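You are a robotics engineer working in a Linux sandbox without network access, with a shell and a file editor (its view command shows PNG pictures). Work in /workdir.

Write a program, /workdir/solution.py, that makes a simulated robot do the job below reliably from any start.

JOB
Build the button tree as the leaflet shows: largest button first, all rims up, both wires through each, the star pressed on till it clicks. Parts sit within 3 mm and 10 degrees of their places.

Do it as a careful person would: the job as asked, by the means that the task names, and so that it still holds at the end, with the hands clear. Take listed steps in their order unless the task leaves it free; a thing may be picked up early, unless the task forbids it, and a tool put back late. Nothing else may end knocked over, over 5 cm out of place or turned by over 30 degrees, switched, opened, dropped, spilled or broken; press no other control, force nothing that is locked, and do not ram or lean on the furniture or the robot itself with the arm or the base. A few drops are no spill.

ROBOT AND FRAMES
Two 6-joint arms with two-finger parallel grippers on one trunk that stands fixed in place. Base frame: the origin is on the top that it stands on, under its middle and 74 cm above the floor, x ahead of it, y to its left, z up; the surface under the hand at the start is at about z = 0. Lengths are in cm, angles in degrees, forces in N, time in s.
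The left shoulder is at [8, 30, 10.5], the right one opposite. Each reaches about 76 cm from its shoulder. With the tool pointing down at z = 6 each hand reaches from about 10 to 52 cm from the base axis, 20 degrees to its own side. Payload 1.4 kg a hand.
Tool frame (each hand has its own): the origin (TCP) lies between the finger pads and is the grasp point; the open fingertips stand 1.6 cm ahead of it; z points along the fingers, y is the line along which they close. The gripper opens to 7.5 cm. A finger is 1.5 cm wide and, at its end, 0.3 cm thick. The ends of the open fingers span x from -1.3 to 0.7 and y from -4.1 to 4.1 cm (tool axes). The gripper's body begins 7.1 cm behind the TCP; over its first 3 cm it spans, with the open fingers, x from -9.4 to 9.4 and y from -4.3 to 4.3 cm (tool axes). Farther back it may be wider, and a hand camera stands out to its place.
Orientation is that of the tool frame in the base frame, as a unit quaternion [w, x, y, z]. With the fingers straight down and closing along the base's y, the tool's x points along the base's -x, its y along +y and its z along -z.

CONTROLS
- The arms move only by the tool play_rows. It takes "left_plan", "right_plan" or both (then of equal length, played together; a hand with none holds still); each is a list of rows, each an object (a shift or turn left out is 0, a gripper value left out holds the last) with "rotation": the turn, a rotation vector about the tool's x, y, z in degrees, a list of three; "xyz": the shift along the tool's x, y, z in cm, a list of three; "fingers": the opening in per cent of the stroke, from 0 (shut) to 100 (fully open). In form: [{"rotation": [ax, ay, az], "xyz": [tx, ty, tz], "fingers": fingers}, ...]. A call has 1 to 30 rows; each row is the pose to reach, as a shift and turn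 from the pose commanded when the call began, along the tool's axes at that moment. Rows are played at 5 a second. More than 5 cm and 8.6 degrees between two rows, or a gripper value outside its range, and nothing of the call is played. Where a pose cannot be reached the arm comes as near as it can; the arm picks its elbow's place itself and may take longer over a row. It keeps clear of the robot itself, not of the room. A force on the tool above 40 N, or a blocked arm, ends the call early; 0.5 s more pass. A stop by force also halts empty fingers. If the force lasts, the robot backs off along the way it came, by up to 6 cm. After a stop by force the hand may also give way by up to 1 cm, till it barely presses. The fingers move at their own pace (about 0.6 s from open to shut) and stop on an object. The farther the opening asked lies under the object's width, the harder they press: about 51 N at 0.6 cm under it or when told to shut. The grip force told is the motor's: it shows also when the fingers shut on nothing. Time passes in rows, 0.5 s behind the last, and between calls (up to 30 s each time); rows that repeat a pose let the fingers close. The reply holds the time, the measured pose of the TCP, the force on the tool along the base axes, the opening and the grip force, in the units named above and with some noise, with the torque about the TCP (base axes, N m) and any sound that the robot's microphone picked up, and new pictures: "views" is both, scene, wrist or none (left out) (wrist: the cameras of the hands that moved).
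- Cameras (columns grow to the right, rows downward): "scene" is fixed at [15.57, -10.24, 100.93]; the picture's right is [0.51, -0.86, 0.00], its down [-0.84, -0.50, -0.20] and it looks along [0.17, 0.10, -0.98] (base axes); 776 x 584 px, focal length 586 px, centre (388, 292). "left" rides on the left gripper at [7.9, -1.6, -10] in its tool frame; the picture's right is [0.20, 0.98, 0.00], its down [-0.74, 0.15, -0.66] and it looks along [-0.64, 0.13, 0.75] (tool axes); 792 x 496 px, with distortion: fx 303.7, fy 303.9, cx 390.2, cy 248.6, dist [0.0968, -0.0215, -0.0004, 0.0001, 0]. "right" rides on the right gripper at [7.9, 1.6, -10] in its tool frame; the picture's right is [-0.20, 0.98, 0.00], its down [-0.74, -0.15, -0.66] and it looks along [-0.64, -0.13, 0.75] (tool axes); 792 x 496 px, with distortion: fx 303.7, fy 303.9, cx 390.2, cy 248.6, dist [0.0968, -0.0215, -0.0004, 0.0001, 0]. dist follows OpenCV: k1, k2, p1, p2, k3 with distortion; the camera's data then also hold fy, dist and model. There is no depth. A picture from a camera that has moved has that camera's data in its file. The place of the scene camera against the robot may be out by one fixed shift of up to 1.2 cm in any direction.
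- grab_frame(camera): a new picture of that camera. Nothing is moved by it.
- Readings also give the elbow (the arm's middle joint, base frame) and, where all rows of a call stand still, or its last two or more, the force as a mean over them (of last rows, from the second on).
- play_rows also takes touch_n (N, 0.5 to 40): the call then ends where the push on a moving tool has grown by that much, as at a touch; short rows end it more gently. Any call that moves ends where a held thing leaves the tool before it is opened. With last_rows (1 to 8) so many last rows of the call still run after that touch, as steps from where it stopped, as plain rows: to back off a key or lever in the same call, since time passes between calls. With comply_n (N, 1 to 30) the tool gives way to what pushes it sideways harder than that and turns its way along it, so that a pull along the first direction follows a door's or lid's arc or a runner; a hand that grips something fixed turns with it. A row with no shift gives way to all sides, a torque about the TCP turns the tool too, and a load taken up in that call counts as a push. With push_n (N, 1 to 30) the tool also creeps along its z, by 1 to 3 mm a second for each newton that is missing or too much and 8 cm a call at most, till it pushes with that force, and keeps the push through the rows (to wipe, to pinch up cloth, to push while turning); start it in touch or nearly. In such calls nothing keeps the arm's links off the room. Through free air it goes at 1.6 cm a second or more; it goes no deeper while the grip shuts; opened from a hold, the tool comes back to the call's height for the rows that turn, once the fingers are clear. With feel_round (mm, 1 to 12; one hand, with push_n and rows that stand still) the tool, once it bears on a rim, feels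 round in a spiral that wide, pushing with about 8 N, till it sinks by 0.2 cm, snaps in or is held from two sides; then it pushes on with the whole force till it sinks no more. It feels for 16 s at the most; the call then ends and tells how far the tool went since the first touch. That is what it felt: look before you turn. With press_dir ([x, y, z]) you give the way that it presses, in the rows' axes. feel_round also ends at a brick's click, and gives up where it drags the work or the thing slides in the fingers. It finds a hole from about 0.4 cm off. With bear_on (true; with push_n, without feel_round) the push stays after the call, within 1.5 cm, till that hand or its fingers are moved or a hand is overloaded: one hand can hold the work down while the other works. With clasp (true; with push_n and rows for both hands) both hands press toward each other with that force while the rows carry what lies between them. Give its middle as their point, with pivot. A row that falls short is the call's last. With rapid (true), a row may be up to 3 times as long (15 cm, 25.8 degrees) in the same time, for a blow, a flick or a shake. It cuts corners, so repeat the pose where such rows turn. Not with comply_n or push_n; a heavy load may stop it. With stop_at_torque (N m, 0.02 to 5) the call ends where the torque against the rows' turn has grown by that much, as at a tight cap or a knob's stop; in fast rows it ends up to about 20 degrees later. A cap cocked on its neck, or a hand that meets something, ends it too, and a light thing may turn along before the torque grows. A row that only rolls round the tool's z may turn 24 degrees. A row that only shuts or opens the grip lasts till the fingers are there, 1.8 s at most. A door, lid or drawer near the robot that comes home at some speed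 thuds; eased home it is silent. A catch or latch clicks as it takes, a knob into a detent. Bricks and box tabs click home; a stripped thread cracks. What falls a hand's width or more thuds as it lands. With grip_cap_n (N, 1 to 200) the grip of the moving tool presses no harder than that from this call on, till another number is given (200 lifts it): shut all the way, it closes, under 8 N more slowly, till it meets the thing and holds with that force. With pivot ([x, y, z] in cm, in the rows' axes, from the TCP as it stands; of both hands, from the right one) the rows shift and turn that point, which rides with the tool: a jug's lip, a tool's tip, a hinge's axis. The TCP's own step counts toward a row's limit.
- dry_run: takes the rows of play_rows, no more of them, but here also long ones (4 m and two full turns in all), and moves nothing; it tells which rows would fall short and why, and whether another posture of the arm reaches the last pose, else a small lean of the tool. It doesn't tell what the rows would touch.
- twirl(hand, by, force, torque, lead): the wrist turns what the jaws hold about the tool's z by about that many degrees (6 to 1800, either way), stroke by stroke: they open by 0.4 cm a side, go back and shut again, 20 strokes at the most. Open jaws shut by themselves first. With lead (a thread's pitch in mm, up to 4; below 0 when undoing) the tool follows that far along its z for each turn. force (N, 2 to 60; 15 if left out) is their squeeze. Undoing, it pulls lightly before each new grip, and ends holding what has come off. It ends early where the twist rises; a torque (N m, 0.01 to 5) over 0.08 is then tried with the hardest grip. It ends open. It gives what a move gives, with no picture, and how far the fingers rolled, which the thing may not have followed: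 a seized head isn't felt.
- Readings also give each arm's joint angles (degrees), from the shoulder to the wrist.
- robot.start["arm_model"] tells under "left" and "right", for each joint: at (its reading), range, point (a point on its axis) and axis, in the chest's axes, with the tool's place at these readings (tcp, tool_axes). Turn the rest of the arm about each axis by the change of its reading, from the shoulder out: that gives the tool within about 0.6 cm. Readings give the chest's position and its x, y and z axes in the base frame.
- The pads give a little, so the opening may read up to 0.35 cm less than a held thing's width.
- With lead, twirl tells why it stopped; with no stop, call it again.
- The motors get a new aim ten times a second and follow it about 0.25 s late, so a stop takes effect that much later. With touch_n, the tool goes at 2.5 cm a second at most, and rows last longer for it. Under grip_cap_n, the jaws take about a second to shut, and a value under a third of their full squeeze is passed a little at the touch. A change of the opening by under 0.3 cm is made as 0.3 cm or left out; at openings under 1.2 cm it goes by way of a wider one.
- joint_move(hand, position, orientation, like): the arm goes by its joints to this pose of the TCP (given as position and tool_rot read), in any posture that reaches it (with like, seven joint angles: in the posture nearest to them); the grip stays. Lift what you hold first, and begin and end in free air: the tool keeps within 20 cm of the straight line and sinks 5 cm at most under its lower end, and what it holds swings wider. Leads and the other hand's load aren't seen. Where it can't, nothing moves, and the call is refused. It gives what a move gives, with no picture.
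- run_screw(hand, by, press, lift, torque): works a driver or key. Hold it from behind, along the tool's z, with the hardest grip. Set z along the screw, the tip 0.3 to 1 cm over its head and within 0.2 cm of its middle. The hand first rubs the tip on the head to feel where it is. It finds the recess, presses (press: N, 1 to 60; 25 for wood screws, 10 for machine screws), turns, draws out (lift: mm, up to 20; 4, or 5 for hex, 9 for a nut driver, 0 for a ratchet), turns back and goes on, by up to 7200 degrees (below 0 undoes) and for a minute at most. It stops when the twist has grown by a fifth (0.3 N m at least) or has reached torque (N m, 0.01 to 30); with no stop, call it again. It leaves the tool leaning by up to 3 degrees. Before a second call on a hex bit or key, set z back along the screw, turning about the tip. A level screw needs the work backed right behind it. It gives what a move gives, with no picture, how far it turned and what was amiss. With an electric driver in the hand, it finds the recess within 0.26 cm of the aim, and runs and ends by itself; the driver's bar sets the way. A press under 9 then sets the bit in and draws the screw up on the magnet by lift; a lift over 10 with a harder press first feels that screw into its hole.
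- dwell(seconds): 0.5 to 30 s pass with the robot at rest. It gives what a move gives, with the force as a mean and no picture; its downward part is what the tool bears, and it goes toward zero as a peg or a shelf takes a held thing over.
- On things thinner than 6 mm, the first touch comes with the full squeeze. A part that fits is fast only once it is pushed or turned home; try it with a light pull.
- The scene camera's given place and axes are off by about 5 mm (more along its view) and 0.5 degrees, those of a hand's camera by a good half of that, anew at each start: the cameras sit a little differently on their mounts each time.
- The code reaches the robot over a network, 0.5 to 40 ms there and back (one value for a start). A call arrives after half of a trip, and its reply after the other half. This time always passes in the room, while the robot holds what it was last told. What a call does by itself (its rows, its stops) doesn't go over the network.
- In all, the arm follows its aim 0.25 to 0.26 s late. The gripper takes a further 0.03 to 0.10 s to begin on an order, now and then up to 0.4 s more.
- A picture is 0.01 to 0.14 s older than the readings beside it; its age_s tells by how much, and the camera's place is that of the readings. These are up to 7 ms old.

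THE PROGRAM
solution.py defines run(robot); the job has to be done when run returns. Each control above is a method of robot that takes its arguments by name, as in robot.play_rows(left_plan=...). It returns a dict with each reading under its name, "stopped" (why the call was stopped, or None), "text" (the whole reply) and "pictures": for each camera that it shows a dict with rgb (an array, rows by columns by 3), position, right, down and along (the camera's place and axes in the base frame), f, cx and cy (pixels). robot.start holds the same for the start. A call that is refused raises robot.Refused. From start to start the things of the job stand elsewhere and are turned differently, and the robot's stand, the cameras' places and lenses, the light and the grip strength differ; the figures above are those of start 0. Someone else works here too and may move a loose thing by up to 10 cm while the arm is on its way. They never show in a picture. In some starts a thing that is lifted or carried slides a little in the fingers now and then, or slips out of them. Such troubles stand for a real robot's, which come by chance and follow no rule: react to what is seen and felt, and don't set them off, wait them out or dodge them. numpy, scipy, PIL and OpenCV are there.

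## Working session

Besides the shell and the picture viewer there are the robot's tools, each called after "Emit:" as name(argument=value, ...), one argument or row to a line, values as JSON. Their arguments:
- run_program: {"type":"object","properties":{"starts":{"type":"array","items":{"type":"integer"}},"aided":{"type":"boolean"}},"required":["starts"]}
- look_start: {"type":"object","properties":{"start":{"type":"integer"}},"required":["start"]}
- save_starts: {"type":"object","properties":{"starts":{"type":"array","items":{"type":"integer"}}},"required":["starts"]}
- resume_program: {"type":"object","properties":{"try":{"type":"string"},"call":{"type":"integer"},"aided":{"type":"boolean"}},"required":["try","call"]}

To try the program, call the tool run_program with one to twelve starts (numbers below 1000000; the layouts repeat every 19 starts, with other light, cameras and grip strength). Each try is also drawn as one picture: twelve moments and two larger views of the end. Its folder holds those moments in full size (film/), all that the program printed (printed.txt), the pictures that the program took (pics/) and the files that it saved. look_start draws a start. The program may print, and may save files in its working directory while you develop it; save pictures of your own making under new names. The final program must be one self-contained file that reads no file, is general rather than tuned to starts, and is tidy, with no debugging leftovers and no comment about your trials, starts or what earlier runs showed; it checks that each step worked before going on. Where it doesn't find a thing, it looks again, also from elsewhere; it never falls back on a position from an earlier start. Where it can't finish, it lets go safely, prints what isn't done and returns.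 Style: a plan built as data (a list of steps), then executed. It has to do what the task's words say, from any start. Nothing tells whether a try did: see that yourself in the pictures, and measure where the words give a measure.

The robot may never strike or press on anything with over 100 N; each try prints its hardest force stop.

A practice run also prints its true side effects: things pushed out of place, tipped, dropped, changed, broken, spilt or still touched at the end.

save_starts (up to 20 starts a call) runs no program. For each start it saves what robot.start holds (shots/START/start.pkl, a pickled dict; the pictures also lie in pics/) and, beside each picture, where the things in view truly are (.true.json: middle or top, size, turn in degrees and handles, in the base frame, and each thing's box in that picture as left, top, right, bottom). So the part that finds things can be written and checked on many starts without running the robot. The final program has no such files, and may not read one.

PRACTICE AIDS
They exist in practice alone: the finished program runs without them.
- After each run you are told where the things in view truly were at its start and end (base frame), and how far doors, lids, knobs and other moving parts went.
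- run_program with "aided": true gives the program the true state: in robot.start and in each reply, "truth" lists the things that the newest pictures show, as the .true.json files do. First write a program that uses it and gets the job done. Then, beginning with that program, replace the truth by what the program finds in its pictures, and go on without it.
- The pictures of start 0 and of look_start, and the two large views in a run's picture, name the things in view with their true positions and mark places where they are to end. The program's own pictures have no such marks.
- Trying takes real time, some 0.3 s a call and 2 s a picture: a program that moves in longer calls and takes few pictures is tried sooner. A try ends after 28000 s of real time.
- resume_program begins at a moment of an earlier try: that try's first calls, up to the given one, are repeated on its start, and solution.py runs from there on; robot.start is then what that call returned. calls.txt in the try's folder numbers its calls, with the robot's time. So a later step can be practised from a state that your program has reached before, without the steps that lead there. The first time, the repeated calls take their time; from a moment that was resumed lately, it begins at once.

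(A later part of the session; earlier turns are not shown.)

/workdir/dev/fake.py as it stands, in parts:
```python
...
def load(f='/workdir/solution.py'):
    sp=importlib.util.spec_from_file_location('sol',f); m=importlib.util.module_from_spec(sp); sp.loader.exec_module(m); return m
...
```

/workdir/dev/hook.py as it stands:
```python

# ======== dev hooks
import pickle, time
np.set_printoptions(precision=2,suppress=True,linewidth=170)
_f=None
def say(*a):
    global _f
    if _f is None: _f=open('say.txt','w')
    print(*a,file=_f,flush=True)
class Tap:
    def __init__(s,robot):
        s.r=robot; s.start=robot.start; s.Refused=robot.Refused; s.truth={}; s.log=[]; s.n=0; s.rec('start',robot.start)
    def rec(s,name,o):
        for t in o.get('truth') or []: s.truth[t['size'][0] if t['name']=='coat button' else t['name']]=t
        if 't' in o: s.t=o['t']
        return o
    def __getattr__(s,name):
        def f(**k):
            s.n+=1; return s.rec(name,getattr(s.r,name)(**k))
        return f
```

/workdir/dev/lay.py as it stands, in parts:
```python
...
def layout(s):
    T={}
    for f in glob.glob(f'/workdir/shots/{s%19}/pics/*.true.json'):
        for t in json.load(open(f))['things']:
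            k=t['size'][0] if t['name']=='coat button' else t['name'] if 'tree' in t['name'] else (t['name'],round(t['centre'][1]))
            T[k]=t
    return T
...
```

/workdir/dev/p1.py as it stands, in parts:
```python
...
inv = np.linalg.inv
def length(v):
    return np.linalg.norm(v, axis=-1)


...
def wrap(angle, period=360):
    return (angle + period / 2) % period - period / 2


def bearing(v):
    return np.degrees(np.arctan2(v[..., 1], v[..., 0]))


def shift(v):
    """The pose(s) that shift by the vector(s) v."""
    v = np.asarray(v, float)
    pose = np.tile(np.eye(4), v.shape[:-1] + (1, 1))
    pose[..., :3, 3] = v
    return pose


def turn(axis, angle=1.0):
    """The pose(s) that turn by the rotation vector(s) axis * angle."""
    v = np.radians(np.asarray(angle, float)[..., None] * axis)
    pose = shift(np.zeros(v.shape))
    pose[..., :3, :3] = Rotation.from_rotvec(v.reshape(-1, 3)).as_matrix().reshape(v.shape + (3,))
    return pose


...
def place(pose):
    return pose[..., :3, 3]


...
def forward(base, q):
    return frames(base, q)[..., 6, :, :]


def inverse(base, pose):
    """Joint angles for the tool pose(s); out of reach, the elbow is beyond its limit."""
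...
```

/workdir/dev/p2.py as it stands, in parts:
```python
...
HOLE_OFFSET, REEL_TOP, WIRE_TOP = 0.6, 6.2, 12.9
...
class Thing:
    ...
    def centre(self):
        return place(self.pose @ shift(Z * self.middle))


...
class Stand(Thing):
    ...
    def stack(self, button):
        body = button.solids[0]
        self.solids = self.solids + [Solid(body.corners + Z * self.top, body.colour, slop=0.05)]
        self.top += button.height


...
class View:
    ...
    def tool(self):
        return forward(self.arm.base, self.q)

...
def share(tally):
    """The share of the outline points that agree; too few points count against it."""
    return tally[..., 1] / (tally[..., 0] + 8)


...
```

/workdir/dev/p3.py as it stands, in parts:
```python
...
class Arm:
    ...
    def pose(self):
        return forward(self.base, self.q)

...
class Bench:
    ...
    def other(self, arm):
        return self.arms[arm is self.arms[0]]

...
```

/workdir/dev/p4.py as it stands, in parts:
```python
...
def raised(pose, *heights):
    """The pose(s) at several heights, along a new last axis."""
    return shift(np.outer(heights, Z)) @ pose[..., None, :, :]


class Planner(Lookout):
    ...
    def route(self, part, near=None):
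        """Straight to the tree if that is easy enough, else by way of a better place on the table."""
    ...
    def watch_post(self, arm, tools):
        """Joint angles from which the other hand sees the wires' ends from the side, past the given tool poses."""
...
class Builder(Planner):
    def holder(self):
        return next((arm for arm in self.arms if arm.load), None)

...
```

```bash
cd /workdir; ls; ls runs | tail -30
```

```text
dev
pics
runs
shots
solution.py
start0
002_start19
003_start0
004_start0
004_start9
005_start0
006_start0
007_start1
008_start0
009_start0
010_start0
011_start0
011_start1
011_start10
011_start11
011_start2
011_start3
011_start4
011_start5
011_start6
011_start7
011_start8
011_start9
012_start0
012_start1
012_start2
```

```bash
cd /workdir/dev; cat fake.py lay.py dv.py | head -150; cat ../shots/0/pics/*scene.true.json | head -60; ls ../runs/010_start0; head -5 ../runs/010_start0/calls.txt
```

```text
# kinematic stand-in for the robot, to catch coding errors before a real run
import pickle,sys,os,importlib.util,numpy as np
from lay import layout
def load(f='/workdir/solution.py'):
    sp=importlib.util.spec_from_file_location('sol',f); m=importlib.util.module_from_spec(sp); sp.loader.exec_module(m); return m
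class Fake:
    Refused=RuntimeError
    def __init__(s,m,n):
        s.m=m; s.start=pickle.load(open(f'/workdir/shots/{n}/start.pkl','rb')); s.start['truth']=list(layout(n).values()); s.o=dict(s.start); s.T={h:m.read_pose(s.o,h) for h in m.BASES}; s.rows=0
    def play_rows(s,**k):
        m=s.m
        for h in m.BASES:
            if h+'_plan' in k:
                T0=s.T[h]; prev=np.eye(4); assert len(k[h+'_plan'])<=30
                for r in k[h+'_plan']:
                    S=m.shift(r['xyz'])@m.turn(np.array(r['rotation'])); d=m.inv(prev)@S; prev=S; s.rows+=1
                    assert m.length(m.place(d))<5 and m.length(m.rotvec(d))<8.6
                    if 'fingers' in r: s.o[h+'_width']=r['fingers']*.075
                T=s.T[h]=T0@S; s.o=dict(s.o); s.o[h+'_position']=T[:3,3]; s.o[h+'_tool_rot']=np.roll(m.Rotation.from_matrix(T[:3,:3]).as_quat(),1); s.o['t']=s.rows/5
        return s.o
    def grab_frame(s,camera): return s.start
if __name__=='__main__':
    m=load(); os.chdir('/tmp')
    for n in sys.argv[1:]: m.run(Fake(m,int(n)))
    print(open('say.txt').read())
import json,glob,numpy as np
def layout(s):
    T={}
    for f in glob.glob(f'/workdir/shots/{s%19}/pics/*.true.json'):
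        for t in json.load(open(f))['things']:
            k=t['size'][0] if t['name']=='coat button' else t['name'] if 'tree' in t['name'] else (t['name'],round(t['centre'][1]))
            T[k]=t
    return T
if __name__=='__main__':
  for s in range(19):
    T=layout(s); parts={k:t for k,t in T.items() if not isinstance(k,tuple)}
    far=max(t['centre'][0] for t in parts.values()); o=[]
    for k,t in T.items():
        if isinstance(k,tuple):
            a=np.radians(t['yaw']); fx=t['centre'][0]-abs(np.cos(a))*t['size'][0]/2-abs(np.sin(a))*t['size'][1]/2
            o.append(f"{k[0][:5]}@{k[1]}:{fx-far:.1f}")
    st=T['tree stand']; sr=T.get('tree star')
    print(s,len(parts),'far',far,'stand',st['centre'][:2],st['yaw'],'star',sr and (sr['centre'][:2],sr['yaw']),*o)
# offline helpers: from dv import *
import sys,pickle,time,types
src=''.join(open(f'/workdir/dev/{f}.py').read() for f in ('p1','p2','p3','p4') if __import__('os').path.exists(f'/workdir/dev/{f}.py'))
open('/tmp/cur.py','w').write(src); exec(compile(src,'/tmp/cur.py','exec'))
from lay import layout
np.set_printoptions(precision=2,suppress=True,linewidth=190)
def calset(s,run='011'):
    st,out,T=pickle.load(open(f'/workdir/runs/{run}_start{s}/cal.pkl','rb'))
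    b=Bench(types.SimpleNamespace(start=st)); A={a.side:a for a in b.arms}
    V=[View(o['pictures'][side],A[side]) for side,o,rep in out if side in A]
    return b,V,layout(s),T
def draw(view,things,around=(),sc=4,box=None,reach=3,size=None):
    px=np.vstack([view.pixels(apply(t.pose,s.corners)) for t in things for s in t.solids])
    if box is None: box=np.r_[px.min(0)-12,px.max(0)+12]
    l,t,r,b=np.clip(np.array(box).astype(int),0,[780,484,792,496] if view.arm else 9999)
    if size: sc=size/max(r-l,b-t,1)
    im=np.clip(255*(view.image[t:max(b,t+5),l:max(r,l+5)]/200)**.8,0,255).astype(np.uint8); im=cv2.resize(im,None,fx=sc,fy=sc,interpolation=cv2.INTER_CUBIC)
    f=lambda p:tuple(np.round((p-[l,t]+.5)*sc-.5).astype(int).tolist())
    for th in things:
        for P,M,N,W in edges(view,th,[*things,*around,*view.own_hand()],reach).values():
            for p,m,w in zip(view.pixels(apply(th.pose,P)),M,W):
                cv2.circle(im,f(p),1,(0,255,255),-1)
                if w>.3: cv2.circle(im,f(m),1,(255,0,255),-1)
    return im
def sheet(ims,cols,name='/tmp/m.png'):
    h=max(i.shape[0] for i in ims); w=max(i.shape[1] for i in ims); M=np.zeros((h*(-(-len(ims)//cols)),w*cols,3),np.uint8)
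    for k,i in enumerate(ims): M[k//cols*h:k//cols*h+i.shape[0],k%cols*w:k%cols*w+i.shape[1]]=i
    cv2.imwrite(name,M[...,::-1])

def kinds(): return {**{d:Button(d,c) for d,c in BUTTONS.items()},'tree star':Star(),'tree stand':Stand()}
def shape_fit(build,p,items,doubt,steps=5,dp=.03,prior=.3,around=lambda v:v.own_hand(),reach=3):
    """items: [view,pose]; linearised joint fit of shape params (poses eliminated per item)."""
    p0=p=np.array(p,float)
    for it in range(steps):
        N=np.eye(len(p)+1)/prior**2; g=np.r_[p-p0,0]/prior**2; base=build(*p); alt=[build(*(p+dp*e)) for e in np.eye(len(p))]; R=[]
        for item in items:
            v=item[0]; th=base.at(item[1]); fit([v],{th:doubt},reaches=(reach+1,reach,2)); item[1]=th.pose; rows=[]
            for so,(P,M,Nn,W) in v.matches[th].items():
                k=base.solids.index(so); X0=apply(th.pose,P); pr=v.pixels(X0+.01*np.eye(4,3,-1)[:,None]); miss,*bs=((pr-M)*Nn).sum(-1); push=(np.array(bs)-miss).T/.01
                # support-function change of the outline along each normal
                def sup(s): return (v.pixels(apply(th.pose,s.corners))[None]*Nn[:,None]).sum(-1)
                c=so.corners; d=np.stack([a.solids[k].corners-c for a in alt],-1)/dp
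                S=sup(so); px=v.pixels(apply(th.pose,c)); dist=length(px[None]-pr[0][:,None]); w=np.exp((S-S.max(1,keepdims=True))/.5)/(dist+.5); w/=w.sum(1,keepdims=True)
                J=np.einsum('ni,ij,njp->np',push,th.pose[:3,:3],np.einsum('nc,cjp->njp',w,d))
                rows.append(np.c_[push,np.radians(np.cross(X0-place(th.pose),push)),J,np.ones(len(miss)),miss,W/(.36+miss**2)])
            if not rows: continue
            A=np.vstack(rows); w=A[:,-1]/4; A=A[:,:-1]; F=A.T@(A*w[:,None]); F[:6,:6]+=np.diag(1/np.maximum(doubt,1e-4)**2); F=F[6:,6:]-F[6:,:6]@np.linalg.solve(F[:6,:6],F[:6,6:]); N+=F[:-1,:-1]; g+=F[:-1,-1]; R.append(A[w>.1,-1])
        d=-np.linalg.solve(N,g); p=p+d[:-1]; R=np.concatenate(R); print('p',p,'shrink px %.2f'%-d[-1],'res %.2f %.2f'%(np.median(R),R.std()),len(R))
    print('sd',np.sqrt(np.diag(inv(N))))
    return p
{"time_s": 0.0, "things": [{"name": "tree stand", "centre": [20.7, 1.7, 6.4], "size": [10.0, 10.0, 12.9], "yaw": 138.0, "tilt": 0, "foot_top_z": [0.0, 12.9], "box": [323, 320, 382, 379]}, {"name": "coat button", "centre": [37.4, -15.0, 0.4], "size": [5.8, 5.8, 0.8], "yaw": 80.0, "tilt": 0, "foot_top_z": [0.0, 0.8], "box": [467, 300, 501, 333]}, {"name": "coat button", "centre": [38.2, 12.8, 0.4], "size": [5.3, 5.3, 0.8], "yaw": -137.0, "tilt": 0, "foot_top_z": [0.0, 0.8], "box": [336, 220, 366, 249]}, {"name": "coat button", "centre": [49.8, 20.4, 0.4], "size": [4.8, 4.8, 0.8], "yaw": -172.0, "tilt": 0, "foot_top_z": [0.0, 0.8], "box": [336, 150, 362, 176]}, {"name": "coat button", "centre": [25.8, -11.7, 0.4], "size": [4.3, 4.3, 0.8], "yaw": 49.0, "tilt": 0, "foot_top_z": [0.0, 0.8], "box": [422, 352, 448, 377]}, {"name": "coat button", "centre": [24.1, 20.3, 0.4], "size": [3.8, 3.8, 0.8], "yaw": -93.0, "tilt": 0, "foot_top_z":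 [0.0, 0.8], "box": [262, 269, 284, 291]}, {"name": "coat button", "centre": [35.5, -3.4, 0.4], "size": [3.2, 3.2, 0.8], "yaw": 117.0, "tilt": 0, "foot_top_z": [0.0, 0.8], "box": [412, 283, 430, 302]}, {"name": "coat button", "centre": [35.0, 21.6, 0.4], "size": [2.6, 2.6, 0.8], "yaw": 11.0, "tilt": 0, "foot_top_z": [0.0, 0.8], "box": [293, 218, 308, 233]}, {"name": "tree star", "centre": [12.2, -15.6, 0.9], "size": [3.6, 2.4, 4.4], "yaw": 144.0, "tilt": 103, "foot_top_z": [-1.1, 2.9], "box": [402, 435, 427, 463]}, {"name": "stock box", "centre": [66.5, -32.5, 4.1], "size": [16.3, 20.3, 8.2], "yaw": -90.0, "tilt": 0, "foot_top_z": [0.0, 8.2], "box": [583, 143, 738, 269]}, {"name": "stock box", "centre": [66.5, 39.5, 4.1], "size": [16.3, 20.3, 8.2], "yaw": -90.0, "tilt": 0, "foot_top_z": [0.0, 8.2], "box": [254, 0, 347, 105]}, {"name": "leaflet", "centre": [66.3, 8.5, 13.3], "size": [42.0, 19.3, 26.5], "yaw": -88.0, "tilt": 0, "foot_top_z": [0.0, 26.5], "box": [327, 0, 617, 216]}, {"name": "stock box", "centre": [66.5, -52.5, 4.1], "size": [16.3, 20.3, 8.2], "yaw": -90.0, "tilt": 0, "foot_top_z": [0.0, 8.2], "box": [708, 199, 776, 356]}]}calls.txt
film
film.png
log.pkl
pics
printed.txt
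say.txt
solution.py
1 2.2 s play_rows
2 3.5 s play_rows
3 4.3 s play_rows
4 5.3 s play_rows
5 6.0 s play_rows
```

```bash
cd /workdir/dev; cat > h2.py <<'EOF'

import traceback, functools
TAP=None
def key(p): return p.across if isinstance(p,Button) else 'tree '+p.name
def tr(p):
    t=TAP.truth.get(key(p))
    return t and (np.array(t['centre']),t['yaw'],t['tilt'])
def logged(cls,name,after=None):
    f=getattr(cls,name)
    @functools.wraps(f)
    def g(s,*a,**k):
        c=time.process_time(); n=TAP.n
        try: r=f(s,*a,**k)
        except Trouble as e:
            say(f'[{TAP.t:.0f}s #{TAP.n}] {name} TROUBLE {e}'); raise
        x=''
        if after:
            try: x=after(s,r,*a,**k)
            except Exception as e: x='hookerr '+repr(e)
        if x is not None: say(f'[{TAP.t:.0f}s #{n}-{TAP.n} cpu{time.process_time()-c:.1f}] {name}',x)
        return r
    setattr(cls,name,g)
def err(p):
    t=tr(p)
    if p.pose is None: return f'{p.name}: none'
    if not t: return f'{p.name}: {p.centre}'
    return f'{p.name}: e{(p.centre-t[0])[:2]} z{p.pose[2,3]:.2f} yaw e{wrap(bearing(p.pose[:3,0])-t[1],180):.0f}'
def a_survey(s,r): return '\n  '.join([f'depth {s.depth:.1f}']+[f'{a.side} {a.errors}' for a in s.arms]+[err(p) for p in [s.stand]+s.loose])
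def a_route(s,r,part,near=None):
    return f'{part.name} {r.arm.side} cost {r.cost:.1f} goal {place(r.goal)} tilt {np.degrees(np.arccos(-r.tool[2,2])):.0f} q {inverse(r.arm.base,r.tool).round()} {err(part)}'
def a_take(s,r,part,*a): 
    arm=s.holder(); return f'{part.name} w {arm.width} hold {place(arm.hold)} tilt {np.degrees(np.arccos(min(1,(arm.pose@arm.hold)[2,2]))):.1f} truth {tr(part)}'
def a_trace(s,arm,way=None,spin=None):
    p=arm.load; t,st=tr(p),tr(s.stand); f=np.array(arm.reply[arm.side+'_wrist_force'])
    x=f'true way {(st[0]-t[0])[:2]} z {t[0][2]} yaw {wrap(st[1]-t[1],180):.0f} tilt {t[2]}' if t and st else ''
    if way is not None: x=f'way {way} spin {spin.round(1)} sh {share(s.debug[2]).ravel()} '+x
    say(f'   #{TAP.n}',x,'F',f,arm.heard[-1])
Builder.trace=a_trace
logged(Builder,'survey',a_survey); logged(Builder,'route',a_route); logged(Builder,'take',a_take)
logged(Builder,'pin_stand',lambda s,r:err(s.stand)+f' n{len(s.stand_views)}')
for nm in ('approach','thread','lower','press','let_go','set_down','watch_post'): logged(Builder,nm)
logged(Builder,'is_seated',lambda s,r,v,p:f'{r} z {s.debug[1].pose[2,3]:.2f} {share(s.debug[2]).ravel()} truth {tr(p)}')
_run=run
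def run(robot):
    global TAP
    TAP=Tap(robot)
    try: _run(TAP)
    except Exception as e:
        say(traceback.format_exc()); print('EXC',repr(e)[:100])
    say('end t',TAP.t,'calls',TAP.n,'cpu',time.process_time())
EOF
cat > build.sh <<'EOF'
#!/bin/sh
cd /workdir/dev; cat p1.py p2.py p3.py p4.py hook.py h2.py > ../solution.py; python3 -m py_compile ../solution.py && python3 -m pyflakes ../solution.py 2>/dev/null
EOF
chmod +x build.sh; ./build.sh; cat > t7.py <<'EOF'
# planner feasibility on true layouts
from dv import *
def bench(s):
    st=pickle.load(open(f'/workdir/shots/{s}/start.pkl','rb')); b=Builder(types.SimpleNamespace(start=st)); T=layout(s)
    t=T['tree stand']; b.stand.pose=shift([*t['centre'][:2],0])@turn(Z,t['yaw'])
    for p in b.loose:
        t=T.get(p.across if p.round else 'tree star')
        if t is None: continue
        if p.round: p.pose=shift([*t['centre'][:2],0])@turn(Z,t['yaw'])
        else:
            p.pose=turn(Z,t['yaw'])@p.lying; p.pose=shift((np.array(t['centre'])-p.centre)*[1,1,0])@p.pose
        b.depth=max(b.depth,t['centre'][0])
    b.depth=max(b.depth,b.stand.centre[0])
    for a in b.arms: setq(a,a.rest)
    return b
def setq(a,q,w=7.5):
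    T=forward(a.told_base,q); a.reply=dict(a.reply); a.reply[a.side+'_position']=place(T); a.reply[a.side+'_tool_rot']=np.roll(Rotation.from_matrix(T[:3,:3]).as_quat(),1); a.aim=q; a.reply[a.side+'_width']=w
if __name__=='__main__':
  for s in map(int,sys.argv[1:]):
    b=bench(s); o=[]; t0=time.time()
    for p in list(b.loose):
        if p.pose is None: o.append('?'); continue
        x=''
        try:
            for _ in range(3):
                r=b.route(p); x+=f'{r.arm.side[0]}{r.cost:.0f}'
                if r.goal[2,3]>5: break
                p.pose=r.goal; x+='>'
            a=r.arm; a.load=p; a.hold=inv(r.tool)@p.pose; rise=WIRE_TOP-b.stand.top
            col=raised(r.goal@inv(a.hold),0,rise,rise+p.approach)
            q=b.watch_post(a,col); w=b.other(a); e=place(forward(w.base,q)@w.mount)-b.stand.centre-Z*WIRE_TOP
            x+=f'/{length(e):.0f},{abs(wrap(bearing(e)-bearing(place(col[0]@a.mount)-b.stand.centre))):.0f},{e[2]:.0f}'
        except Trouble as e: x+='!'+str(e)[:9]
        for a in b.arms: a.load=None
        o.append(x); b.loose.remove(p)
        if p.round: b.stand.stack(p)
    print(s,b.stand.centre[:2],*o,f'{time.time()-t0:.0f}s',flush=True)
EOF
(OMP_NUM_THREADS=1 python3 t7.py 0 1 2 3 4 5 6 7 8 9 > /tmp/a.txt 2>&1 & OMP_NUM_THREADS=1 python3 t7.py 10 11 12 13 14 15 16 17 18 > /tmp/b.txt 2>&1; wait); cat /tmp/a.txt /tmp/b.txt
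```

```text
0 [20.7  1.7] r1/25,122,8 l1/25,110,5 l1/21,99,1 r1/27,133,8 l1/22,116,5 r1/27,82,3 l1/25,96,1 l3>r1/21,142,4 4s
1 [39.2  2. ] r1/22,109,1 r1/25,78,2 l1/23,118,4 l2/23,58,3 l1/23,104,1 r1/23,85,2 r1/25,86,4 r3!the left  5s
2 [39.3  5.4] r1/25,87,0 l1/23,101,0 l1/23,103,4 l1/25,108,2 l1/24,96,2 r1/25,85,3 l1/26,76,0 l8>r1!the left  6s
3 [14.1  7. ] r1/24,124,6 r1/26,134,8 l1/24,136,3 r1/23,129,5 l1/21,137,8 r1/22,125,2 l1/25,105,4 r1/22,150,3 3s
4 [39.6  7.8] r2/23,83,1 l1/21,62,3 l1/25,76,-0 l1/25,80,1 ? l1/24,114,4 l1/24,50,4 l2>l1!the right 5s
5 [36.8 12.1] l1/22,119,5 l1/22,117,4 l1/23,76,-0 l1/24,75,-0 r2/25,80,4 l2/20,121,2 l1!the right r2!the left  5s
6 [31.1  4.5] l1/24,111,5 r1/21,131,5 l1/24,90,-0 l1/24,95,-0 l1/22,103,2 r1/25,81,5 l1/23,114,-0 r1/20,142,5 5s
7 [26.4  5.7] r1/20,127,4 l1/24,113,3 l1/23,104,2 r1/23,123,-0 !no hand c l1/23,119,-0 l1/24,126,5 r1>r1/21,141,3 26s
8 [ 42.8 -16.9] r1/25,83,0 r1/23,72,-0 r2/24,83,-0 r1/24,82,2 r2/23,80,-0 r1/25,81,3 r1/24,80,4 !no hand c 6s
9 [37.2  8.2] r2/22,107,-0 l1/21,119,3 l1/21,112,1 l1/24,110,5 l1/23,91,1 l1/21,110,1 r2/25,80,5 r1>l2!the right 6s
10 [23.6  7.7] l1/21,116,7 l1/24,101,1 l1/24,110,5 l1/24,113,5 l1/23,122,4 l1/20,119,1 l2/22,113,3 r1/23,152,7 5s
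11 [32.6 10.9] r1/21,104,-0 l1/22,118,5 l1/24,102,1 l2/26,50,4 l1/24,79,-0 l1/23,107,-0 l1/23,108,0 !no hand c 7s
12 [18.1  5. ] r1/22,121,11 l1/25,106,6 l1/23,123,7 r2/22,129,7 l1/22,126,6 l1/23,116,2 l1/23,124,7 r2>r1/22,151,9 4s
13 [39.8  2.2] r1/21,114,3 l1/24,114,4 l1/24,104,4 l1/22,115,4 l1/24,110,2 l1/24,106,2 l1/23,102,3 r2!the left  5s
14 [29.1  6.6] r1/22,119,1 l1/24,101,4 l1/22,96,-0 l1/25,106,5 l1/21,117,1 r1/23,75,-0 l3/24,121,0 r1>r1!the left  5s
15 [16.8  6.7] r1/27,122,5 l1/23,106,3 l1/23,97,0 l1/24,130,4 l1/22,110,4 r1/23,148,1 l1/23,99,-0 !no hand c 5s
16 [40.8  4.6] r2/25,84,2 l1/25,104,2 l1/23,96,0 l1/24,99,2 l1/25,58,3 l1/25,119,3 l1!the right r1!the left  6s
17 [35.5  4.4] l1/24,87,-0 l1/22,61,2 l1/25,107,3 l1/24,111,2 l1/23,96,0 l1/22,50,3 l1!the right r1!the left  5s
18 [30.5  3.1] ? l1/25,120,6 l1/23,106,1 l1/24,91,0 r1/23,116,1 l1/20,125,3 l2/23,82,1 r2!the left  4s
```

Emit:
run_program(
  starts=[0,3,6,10],
  aided=true,
)

```text
start 0: the program ran to its end; ended at 96 s after 66 calls; force stops 0; side effects: none; picture: runs/013_start0/film.png
truly, at the start (base frame, cm): tree stand middle [20.7, 1.7, 6.4], turned 138.0 degrees; coat button middle [37.4, -15.0, 0.4], turned 80.0 degrees; coat button middle [38.2, 12.8, 0.4], turned -137.0 degrees; coat button middle [49.8, 20.4, 0.4], turned -172.0 degrees; coat button middle [25.8, -11.7, 0.4], turned 49.0 degrees; coat button middle [24.1, 20.3, 0.4], turned -93.0 degrees; coat button middle [35.5, -3.4, 0.4], turned 117.0 degrees; coat button middle [35.0, 21.6, 0.4], turned 11.0 degrees; tree star middle [12.2, -15.6, 0.9], turned 144.0 degrees; stock box middle [66.5, -32.5, 4.1], turned -90.0 degrees; stock box middle [66.5, 39.5, 4.1], turned -90.0 degrees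; leaflet middle [66.3, 8.5, 13.3], turned -88.0 degrees; stock box middle [66.5, -52.5, 4.1], turned -90.0 degrees
truly, at the end (base frame, cm): tree stand middle [20.7, 1.7, 6.4], turned 138.0 degrees; coat button middle [20.8, 1.7, 6.6], turned 137.0 degrees; coat button middle [38.2, 12.8, 0.4], turned -137.0 degrees; coat button middle [49.8, 20.4, 0.4], turned -172.0 degrees; coat button middle [25.8, -11.7, 0.4], turned 49.0 degrees; coat button middle [24.1, 20.3, 0.4], turned -93.0 degrees; coat button middle [35.5, -3.4, 0.4], turned 117.0 degrees; coat button middle [35.0, 21.6, 0.4], turned 11.0 degrees
EXC Trouble('the 5.8 cm button is not on its seat')

start 3: the program ran to its end; ended at 468 s after 177 calls; force stops 0; side effects: none; picture: runs/013_start3/film.png
truly, at the start (base frame, cm): tree stand middle [14.1, 7.0, 6.4], turned -164.0 degrees; coat button middle [44.8, -20.9, 0.4], turned 151.0 degrees; coat button middle [31.6, 17.2, 0.4], turned 177.0 degrees; coat button middle [46.0, 23.8, 0.4], turned -67.0 degrees; coat button middle [31.9, -13.4, 0.4], turned 66.0 degrees; coat button middle [19.8, 16.8, 0.4], turned -5.0 degrees; coat button middle [32.8, -5.7, 0.4], turned 77.0 degrees; coat button middle [42.4, 9.9, 0.4], turned 12.0 degrees; tree star middle [22.0, -23.5, 0.9], turned 34.0 degrees; stock box middle [66.5, -32.5, 4.1], turned -90.0 degrees; stock box middle [66.5, 39.5, 4.1], turned -90.0 degrees; stock box middle [66.5, -52.5, 4.1], turned -90.0 degrees; leaflet middle [61.9, 0.7, 13.3], turned -93.0 degrees
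truly, at the end (base frame, cm): tree stand middle [14.1, 7.0, 6.4], turned -164.0 degrees; coat button middle [44.8, -20.9, 0.4], turned 151.0 degrees; coat button middle [31.6, 17.2, 0.4], turned 177.0 degrees; coat button middle [46.0, 23.8, 0.4], turned -67.0 degrees; coat button middle [31.9, -13.4, 0.4], turned 66.0 degrees; coat button middle [19.8, 16.8, 0.4], turned -5.0 degrees; coat button middle [32.8, -5.7, 0.4], turned 77.0 degrees; coat button middle [42.4, 9.9, 0.4], turned 12.0 degrees; tree star middle [22.0, -23.5, 0.9], turned 34.0 degrees; cottage roof middle [24.0, 74.5, 4.5], turned -90.0 degrees; stitched fir middle [36.9, 78.5, 4.0], turned -90.0 degrees; stock box middle [66.5, -32.5, 4.1], turned -90.0 degrees; gable panel middle [45.4, 75.4, 4.4], turned -90.0 degrees
EXC Trouble('the 5.8 cm button is not to be seen')

start 6: the program ran to its end; ended at 117 s after 73 calls; force stops 0; side effects: none; picture: runs/013_start6/film.png
truly, at the start (base frame, cm): tree stand middle [31.1, 4.5, 6.4], turned -50.0 degrees; coat button middle [35.9, -12.5, 0.4], turned -19.0 degrees; coat button middle [14.7, 19.6, 0.4], turned 105.0 degrees; coat button middle [43.0, 30.1, 0.4], turned 161.0 degrees; coat button middle [26.8, -9.4, 0.4], turned -170.0 degrees; coat button middle [36.0, 28.7, 0.4], turned 4.0 degrees; coat button middle [45.9, -1.3, 0.4], turned -20.0 degrees; coat button middle [34.5, 16.0, 0.4], turned -73.0 degrees; tree star middle [15.7, -2.4, 0.9], turned -159.0 degrees; stock box middle [66.5, -27.5, 4.1], turned -90.0 degrees; stock box middle [66.5, 44.5, 4.1], turned -90.0 degrees; leaflet middle [61.5, 5.9, 13.3], turned -92.0 degrees; stock box middle [66.5, -47.5, 4.1], turned -90.0 degrees
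truly, at the end (base frame, cm): tree stand middle [31.1, 4.5, 6.4], turned -50.0 degrees; coat button middle [31.1, 4.5, 6.6], turned -50.0 degrees; coat button middle [14.7, 19.6, 0.4], turned 105.0 degrees; coat button middle [43.0, 30.1, 0.4], turned 161.0 degrees; coat button middle [26.8, -9.4, 0.4], turned -170.0 degrees; coat button middle [36.0, 28.7, 0.4], turned 4.0 degrees; coat button middle [45.9, -1.3, 0.4], turned -20.0 degrees; coat button middle [34.5, 16.0, 0.4], turned -73.0 degrees; tree star middle [15.7, -2.4, 0.9], turned -159.0 degrees; stock box middle [66.5, 44.5, 4.1], turned -90.0 degrees
EXC Trouble('the right arm was stopped: out of reach')

start 10: the program ran to its end; ended at 220 s after 186 calls; force stops 0; side effects: none; picture: runs/013_start10/film.png
truly, at the start (base frame, cm): tree stand middle [23.6, 7.7, 6.4], turned 3.0 degrees; coat button middle [40.8, -5.4, 0.4], turned -148.0 degrees; coat button middle [29.9, 21.2, 0.4], turned 171.0 degrees; coat button middle [39.8, 37.3, 0.4], turned 12.0 degrees; coat button middle [23.6, -5.5, 0.4], turned 11.0 degrees; coat button middle [21.6, 24.6, 0.4], turned -106.0 degrees; coat button middle [40.9, 9.1, 0.4], turned -74.0 degrees; coat button middle [33.0, 7.8, 0.4], turned -41.0 degrees; tree star middle [16.8, -13.4, 0.9], turned -148.0 degrees; stock box middle [66.5, -27.5, 4.1], turned -90.0 degrees; stock box middle [66.5, 44.5, 4.1], turned -90.0 degrees; leaflet middle [60.8, 5.0, 13.3], turned -79.0 degrees; stock box middle [66.5, -47.5, 4.1], turned -90.0 degrees
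truly, at the end (base frame, cm): tree stand middle [23.6, 7.7, 6.4], turned 3.0 degrees; coat button middle [23.6, 7.8, 6.6], turned -177.0 degrees; coat button middle [23.5, 7.8, 7.4], turned -177.0 degrees; coat button middle [23.5, 7.8, 8.2], turned 3.0 degrees; coat button middle [23.6, -5.5, 0.4], turned 11.0 degrees; coat button middle [21.6, 24.6, 0.4], turned -106.0 degrees; coat button middle [40.9, 9.1, 0.4], turned -74.0 degrees; coat button middle [33.0, 7.8, 0.4], turned -41.0 degrees; tree star middle [16.8, -13.4, 0.9], turned -148.0 degrees; leaflet middle [60.8, 5.0, 13.3], turned -79.0 degrees
EXC Trouble('the 4.8 cm button is not on its seat')
```

```bash
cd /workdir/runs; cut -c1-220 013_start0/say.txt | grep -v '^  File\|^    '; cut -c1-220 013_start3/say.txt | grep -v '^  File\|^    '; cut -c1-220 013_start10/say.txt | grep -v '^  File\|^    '
```

```text
[45s #0-22 cpu9.4] survey depth 50.1
  left [-0.92  0.1  -0.32  3.44  2.33  0.63  0.02  0.02 -0.03]
  right [-0.26  0.06  0.01  2.54  1.71  0.97 -0.01 -0.03 -0.04]
  stand: e[0.23 0.02] z-0.00 yaw e42
  5.8 cm button: e[0.13 0.05] z0.02 yaw e-1
  5.3 cm button: e[0.19 0.03] z0.09 yaw e-0
  4.8 cm button: e[ 0.23 -0.09] z0.07 yaw e0
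  4.3 cm button: e[ 0.15 -0.01] z0.02 yaw e-1
  3.8 cm button: e[0.25 0.13] z-0.01 yaw e-2
  3.2 cm button: e[0.13 0.06] z-0.07 yaw e1
  2.6 cm button: e[ 0.2  -0.05] z0.10 yaw e1
  star: e[-0.03 -0.58] z1.28 yaw e-2
[45s #22-22 cpu0.2] pin_stand stand: e[0.22 0.07] z-0.00 yaw e-1 n6
[45s #22-22 cpu0.1] route 5.8 cm button right cost 1.3 goal [20.92  1.77  6.2 ] tilt 25 q [29.  7. 33. 27. -8. 17.] 5.8 cm button: e[0.13 0.05] z0.02 yaw e-1
[54s #24-24 cpu0.2] pin_stand stand: e[0.22 0.08] z-0.00 yaw e-1 n6
[54s #24-24 cpu0.1] route 5.8 cm button right cost 1.6 goal [20.92  1.78  6.2 ] tilt 25 q [29.  7. 33. 26. -8. 17.] 5.8 cm button: e[0.21 0.18] z-0.12 yaw e1
[60s #22-30 cpu0.7] take 5.8 cm button w 5.66 hold [ 0.55 -0.03  1.71] tilt 0.6 truth (array([ 37.7, -14.7,   4.4]), 81.0, 0)
[64s #31-31 cpu0.3] watch_post 
[74s #30-36 cpu0.4] approach 
   #38 way [-0.14  0.13 -1.78] spin [0.7 0.5 1.1] sh [0.51 0.84 0.39 0.84] true way [-0.2  0.1] z 15.0 yaw 1 tilt 0 F [2.2 1.3 1. ] 
   #45 way [ 0.04  0.02 -0.84] spin [0.7 0.4 1.1] sh [0.54 0.85 0.65 0.86] true way [ 0.  -0.1] z 14.1 yaw 1 tilt 1 F [ 0.4 -1.3 -0.9] 
   #49 way [ 0.01 -0.02 -0.25] spin [0.8 0.5 1.6] sh [0.56 0.82 0.67 0.85] true way [ 0.  -0.1] z 13.5 yaw 1 tilt 1 F [1.6 1.1 1. ] 
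   #52 way [ 0.02 -0.    0.47] spin [1.1 0.3 2.2] sh [0.57 0.84 0.56 0.86] true way [ 0.  -0.1] z 12.8 yaw 1 tilt 1 F [1.  2.2 1.2] 
[81s #36-52 cpu1.1] thread 
[92s #52-63 cpu0.0] lower 
   #63 true way [-0.1  0. ] z 6.8 yaw 1 tilt 1 F [-0.6 -0.3  0.3] 
[96s #63-65 cpu0.0] let_go 
[96s #66-66 cpu0.0] is_seated False z 6.47 [0.67 0.7 ] truth (array([20.8,  1.7,  6.6]), 137.0, 0)
Traceback (most recent call last):
<run_path>.Trouble: the 5.8 cm button is not on its seat

end t 96.3 calls 66 cpu 12.221210984
[45s #0-22 cpu9.5] survey depth 46.3
  left [ 0.05  0.34 -1.04  2.5   0.81 -0.49  0.05  0.07 -0.12]
  right [-0.36 -0.08  0.57  0.82  0.39 -2.02 -0.04 -0.09 -0.15]
  stand: e[0.28 0.13] z-0.00 yaw e-16
  5.8 cm button: e[0.18 0.04] z-0.05 yaw e-2
  5.3 cm button: e[0.32 0.03] z0.05 yaw e1
  4.8 cm button: e[ 0.3  -0.09] z0.05 yaw e-0
  4.3 cm button: e[0.17 0.09] z-0.03 yaw e-1
  3.8 cm button: e[0.33 0.1 ] z0.00 yaw e2
  3.2 cm button: e[ 0.28 -0.04] z-0.10 yaw e-0
  2.6 cm button: e[ 0.29 -0.04] z0.00 yaw e-1
  star: e[0.02 0.17] z1.30 yaw e-1
[72s #22-30 cpu1.1] pin_stand stand: e[ 0.27 -0.04] z-0.00 yaw e-1 n4
[72s #30-30 cpu0.1] route 5.8 cm button right cost 1.5 goal [14.37  6.96  6.2 ] tilt 30 q [  9.  16.  24.  24.  15. -27.] 5.8 cm button: e[0.18 0.04] z-0.05 yaw e-2
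[76s #32-32 cpu0.1] pin_stand stand: e[ 0.31 -0.02] z-0.00 yaw e-0 n4
[198s #76-76 cpu0.1] route 5.8 cm button right cost 1.7 goal [14.41  6.98  6.2 ] tilt 30 q [  9.  14.  26.  24.  15. -28.] 5.8 cm button: e[-0.49 -0.34] z-0.15 yaw e-1
[210s #80-80 cpu0.4] pin_stand stand: e[0.24 0.01] z-0.00 yaw e-0 n11
[468s #177] take TROUBLE the 5.8 cm button is not to be seen
Traceback (most recent call last):
<run_path>.Trouble: the 5.8 cm button is not to be seen

end t 468.0 calls 177 cpu 45.172781237
[45s #0-22 cpu8.6] survey depth 41.1
  left [ 0.15  0.5  -1.2   0.79  0.62  1.77  0.01  0.1  -0.02]
  right [ 0.34  0.37  0.79  1.46 -0.57 -0.28 -0.01 -0.1  -0.04]
  stand: e[0.3  0.12] z0.00 yaw e-3
  5.8 cm button: e[0.3  0.15] z-0.08 yaw e-0
  5.3 cm button: e[0.25 0.11] z0.05 yaw e-1
  4.8 cm button: e[0.29 0.06] z-0.02 yaw e-0
  4.3 cm button: e[0.35 0.05] z0.03 yaw e-1
  3.8 cm button: none
  3.2 cm button: e[0.21 0.02] z-0.02 yaw e0
  2.6 cm button: e[0.27 0.03] z0.07 yaw e-0
  star: e[ 0.55 -0.47] z1.32 yaw e1
[45s #22-22 cpu0.2] pin_stand stand: e[0.32 0.17] z-0.00 yaw e-1 n4
[45s #22-22 cpu0.1] route 5.8 cm button left cost 1.6 goal [23.92  7.87  6.2 ] tilt 30 q [-47.  36.  -6.  33.  13. -24.] 5.8 cm button: e[0.3  0.15] z-0.08 yaw e-0
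[60s #25-25 cpu0.2] pin_stand stand: e[0.32 0.17] z-0.00 yaw e-0 n4
[60s #25-25 cpu0.1] route 5.8 cm button left cost 1.2 goal [23.92  7.87  6.2 ] tilt 30 q [-48.  36.  -7.  34.  13. -24.] 5.8 cm button: e[ 0.32 -0.19] z0.09 yaw e-1
[70s #22-36 cpu0.9] take 5.8 cm button w 5.63 hold [ 0.44 -0.03  1.93] tilt 2.6 truth (array([41.1, -5.8,  4.4]), -148.0, 1)
[76s #37-37 cpu0.7] watch_post 
[85s #36-42 cpu1.1] approach 
   #44 way [ 0.09 -0.28 -1.93] spin [-0.6  1.9 12.5] sh [0.79 0.93 0.63 0.9 ] true way [ 0.1 -0.3] z 15.2 yaw 11 tilt 2 F [-1.   1.5 -2.4] 
   #51 way [-0.04 -0.02 -0.88] spin [-0.2  0.5 -1.1] sh [0.78 0.89 0.69 0.91] true way [ 0.  -0.1] z 14.1 yaw 0 tilt 1 F [ 1.  -0.8 -0.1] 
   #58 way [ 0.05 -0.   -0.15] spin [-0.4  0.2 -2.1] sh [0.76 0.85 0.75 0.91] true way [0. 0.] z 13.4 yaw 0 tilt 1 F [-0.1  0.2 -1.3] 
   #61 way [-0.01  0.07  0.14] spin [-0.3  0.4 -2. ] sh [0.77 0.86 0.83 0.9 ] true way [0. 0.] z 13.1 yaw 0 tilt 1 F [0.8 0.3 1.5] 
   #68 way [ 0.04  0.09 -1.09] spin [ 0.5  1.2 -1. ] sh [0.75 0.89 0.67 0.91] true way [0.  0.1] z 14.3 yaw 0 tilt 2 F [-1.1  1.3 -2. ] 
   #75 way [ 0.   -0.   -0.21] spin [-0.7 -0.5 -0.5] sh [0.77 0.86 0.74 0.89] true way [0. 0.] z 13.5 yaw 0 tilt 0 F [-0.7  1.4 -2.5] 
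   #78 way [0.01 0.   0.26] spin [-0.6 -0.6 -0.7] sh [0.81 0.86 0.85 0.89] true way [0. 0.] z 13.0 yaw 0 tilt 0 F [-0.2 -0.6  2. ] 
[106s #42-78 cpu2.0] thread 
[112s #78-84 cpu0.0] lower 
   #84 true way [ 0.1 -0.1] z 6.7 yaw 0 tilt 0 F [-0.2  0.4  0.4] 
[117s #84-86 cpu0.0] let_go 
[117s #87-87 cpu0.0] is_seated True z 6.21 [0.92 0.89] truth (array([23.6,  7.8,  6.6]), -177.0, 0)
[117s #87-87 cpu0.2] pin_stand stand: e[0.32 0.19] z0.00 yaw e-1 n4
[117s #87-87 cpu0.1] route 5.3 cm button left cost 1.2 goal [23.92  7.89  7.  ] tilt 25 q [-12.  -7.  45.  37. -21.  55.] 5.3 cm button: e[0.25 0.11] z0.05 yaw e-1
[123s #90-90 cpu0.2] pin_stand stand: e[0.33 0.15] z-0.00 yaw e-0 n5
[123s #90-90 cpu0.1] route 5.3 cm button left cost 1.6 goal [23.93  7.85  7.  ] tilt 25 q [-13.  -6.  45.  37. -21.  55.] 5.3 cm button: e[0.28 0.02] z-0.13 yaw e0
[134s #87-103 cpu0.7] take 5.3 cm button w 5.13 hold [0.4  0.01 1.78] tilt 0.7 truth (array([30.7, 21.2,  4.6]), 171.0, 1)
[138s #104-104 cpu0.7] watch_post 
[147s #103-108 cpu0.7] approach 
   #110 way [ 0.03 -0.09 -2.04] spin [0.2 0.1 0.9] sh [0.71 0.81 0.79 0.72] true way [ 0.  -0.1] z 15.3 yaw 0 tilt 1 F [ 0.4 -0.6  1.4] 
   #117 way [ 0.04 -0.02 -0.84] spin [ 0.6  0.5 -0. ] sh [0.71 0.8  0.82 0.69] true way [ 0.1 -0.1] z 14.1 yaw 0 tilt 1 F [ 0.3 -0.1  0.1] 
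   #124 way [ 0.01  0.03 -0.2 ] spin [0.3 0.5 0.8] sh [0.7  0.79 0.84 0.78] true way [0. 0.] z 13.5 yaw 0 tilt 1 F [ 0.2 -1.1 -0.5] 
   #127 way [ 0.07 -0.05  0.23] spin [0.3 0.6 0.3] sh [0.7  0.83 0.84 0.69] true way [ 0.1 -0.1] z 12.9 yaw 0 tilt 1 F [ 1.1 -1.7  1.5] 
[157s #108-127 cpu1.3] thread 
[166s #127-136 cpu0.0] lower 
   #136 true way [ 0.  -0.1] z 7.5 yaw 0 tilt 3 F [ 0.5 -3.2  1.9] 
[170s #136-138 cpu0.0] let_go 
[170s #139-139 cpu0.1] is_seated True z 7.06 [0.81 0.6 ] truth (array([23.5,  7.8,  7.4]), -177.0, 0)
[170s #139-139 cpu0.2] pin_stand stand: e[0.33 0.17] z0.00 yaw e1 n4
[170s #139-139 cpu0.1] route 4.8 cm button left cost 1.4 goal [23.93  7.87  7.8 ] tilt 30 q [ 19.   9.  31.  29. -22.  45.] 4.8 cm button: e[0.29 0.06] z-0.02 yaw e-0
[177s #142-142 cpu0.2] pin_stand stand: e[0.33 0.18] z0.00 yaw e1 n4
[177s #142-142 cpu0.1] route 4.8 cm button left cost 1.9 goal [23.93  7.88  7.8 ] tilt 30 q [ 19.   9.  31.  29. -22.  45.] 4.8 cm button: e[0.22 0.24] z-0.19 yaw e-1
[185s #139-150 cpu0.6] take 4.8 cm button w 4.65 hold [0.38 0.01 1.81] tilt 0.8 truth (array([40.4, 37.6,  4.5]), 12.0, 1)
[188s #151-151 cpu0.5] watch_post 
[200s #150-159 cpu0.6] approach 
   #161 way [ 0.1  -0.12 -2.01] spin [0.1 0.8 0.5] sh [0.8  0.83 0.82 0.82] true way [ 0.1 -0.2] z 15.3 yaw 0 tilt 1 F [ 2.5 -1.1  0.7] 
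   #166 way [ 0.06 -0.05 -0.9 ] spin [-0.4  0.5 -0.5] sh [0.82 0.82 0.76 0.81] true way [ 0.1 -0.1] z 14.1 yaw 0 tilt 1 F [-1.6  1.4 -1.8] 
   #170 way [-0.01  0.04 -0.24] spin [-0.2  0.7 -0.8] sh [0.8  0.83 0.77 0.84] true way [0. 0.] z 13.5 yaw 0 tilt 1 F [ 0.3 -0.4  0.3] 
   #173 way [-0.01 -0.01  0.54] spin [-0.4  0.5 -1.5] sh [0.83 0.81 0.68 0.82] true way [ 0.  -0.1] z 12.7 yaw 0 tilt 1 F [ 1.5 -1.7  2.2] 
[207s #159-173 cpu1.4] thread 
[216s #173-183 cpu0.0] lower 
   #183 true way [ 0.1 -0.1] z 8.3 yaw -1 tilt 2 F [ 0.1 -2.4  1.1] 
[220s #183-185 cpu0.0] let_go 
[220s #186-186 cpu0.1] is_seated False z 7.53 [0.12 0.46] truth (array([23.5,  7.8,  8.2]), 3.0, 0)
Traceback (most recent call last):
<run_path>.Trouble: the 4.8 cm button is not on its seat

end t 219.8 calls 186 cpu 19.141557806
```

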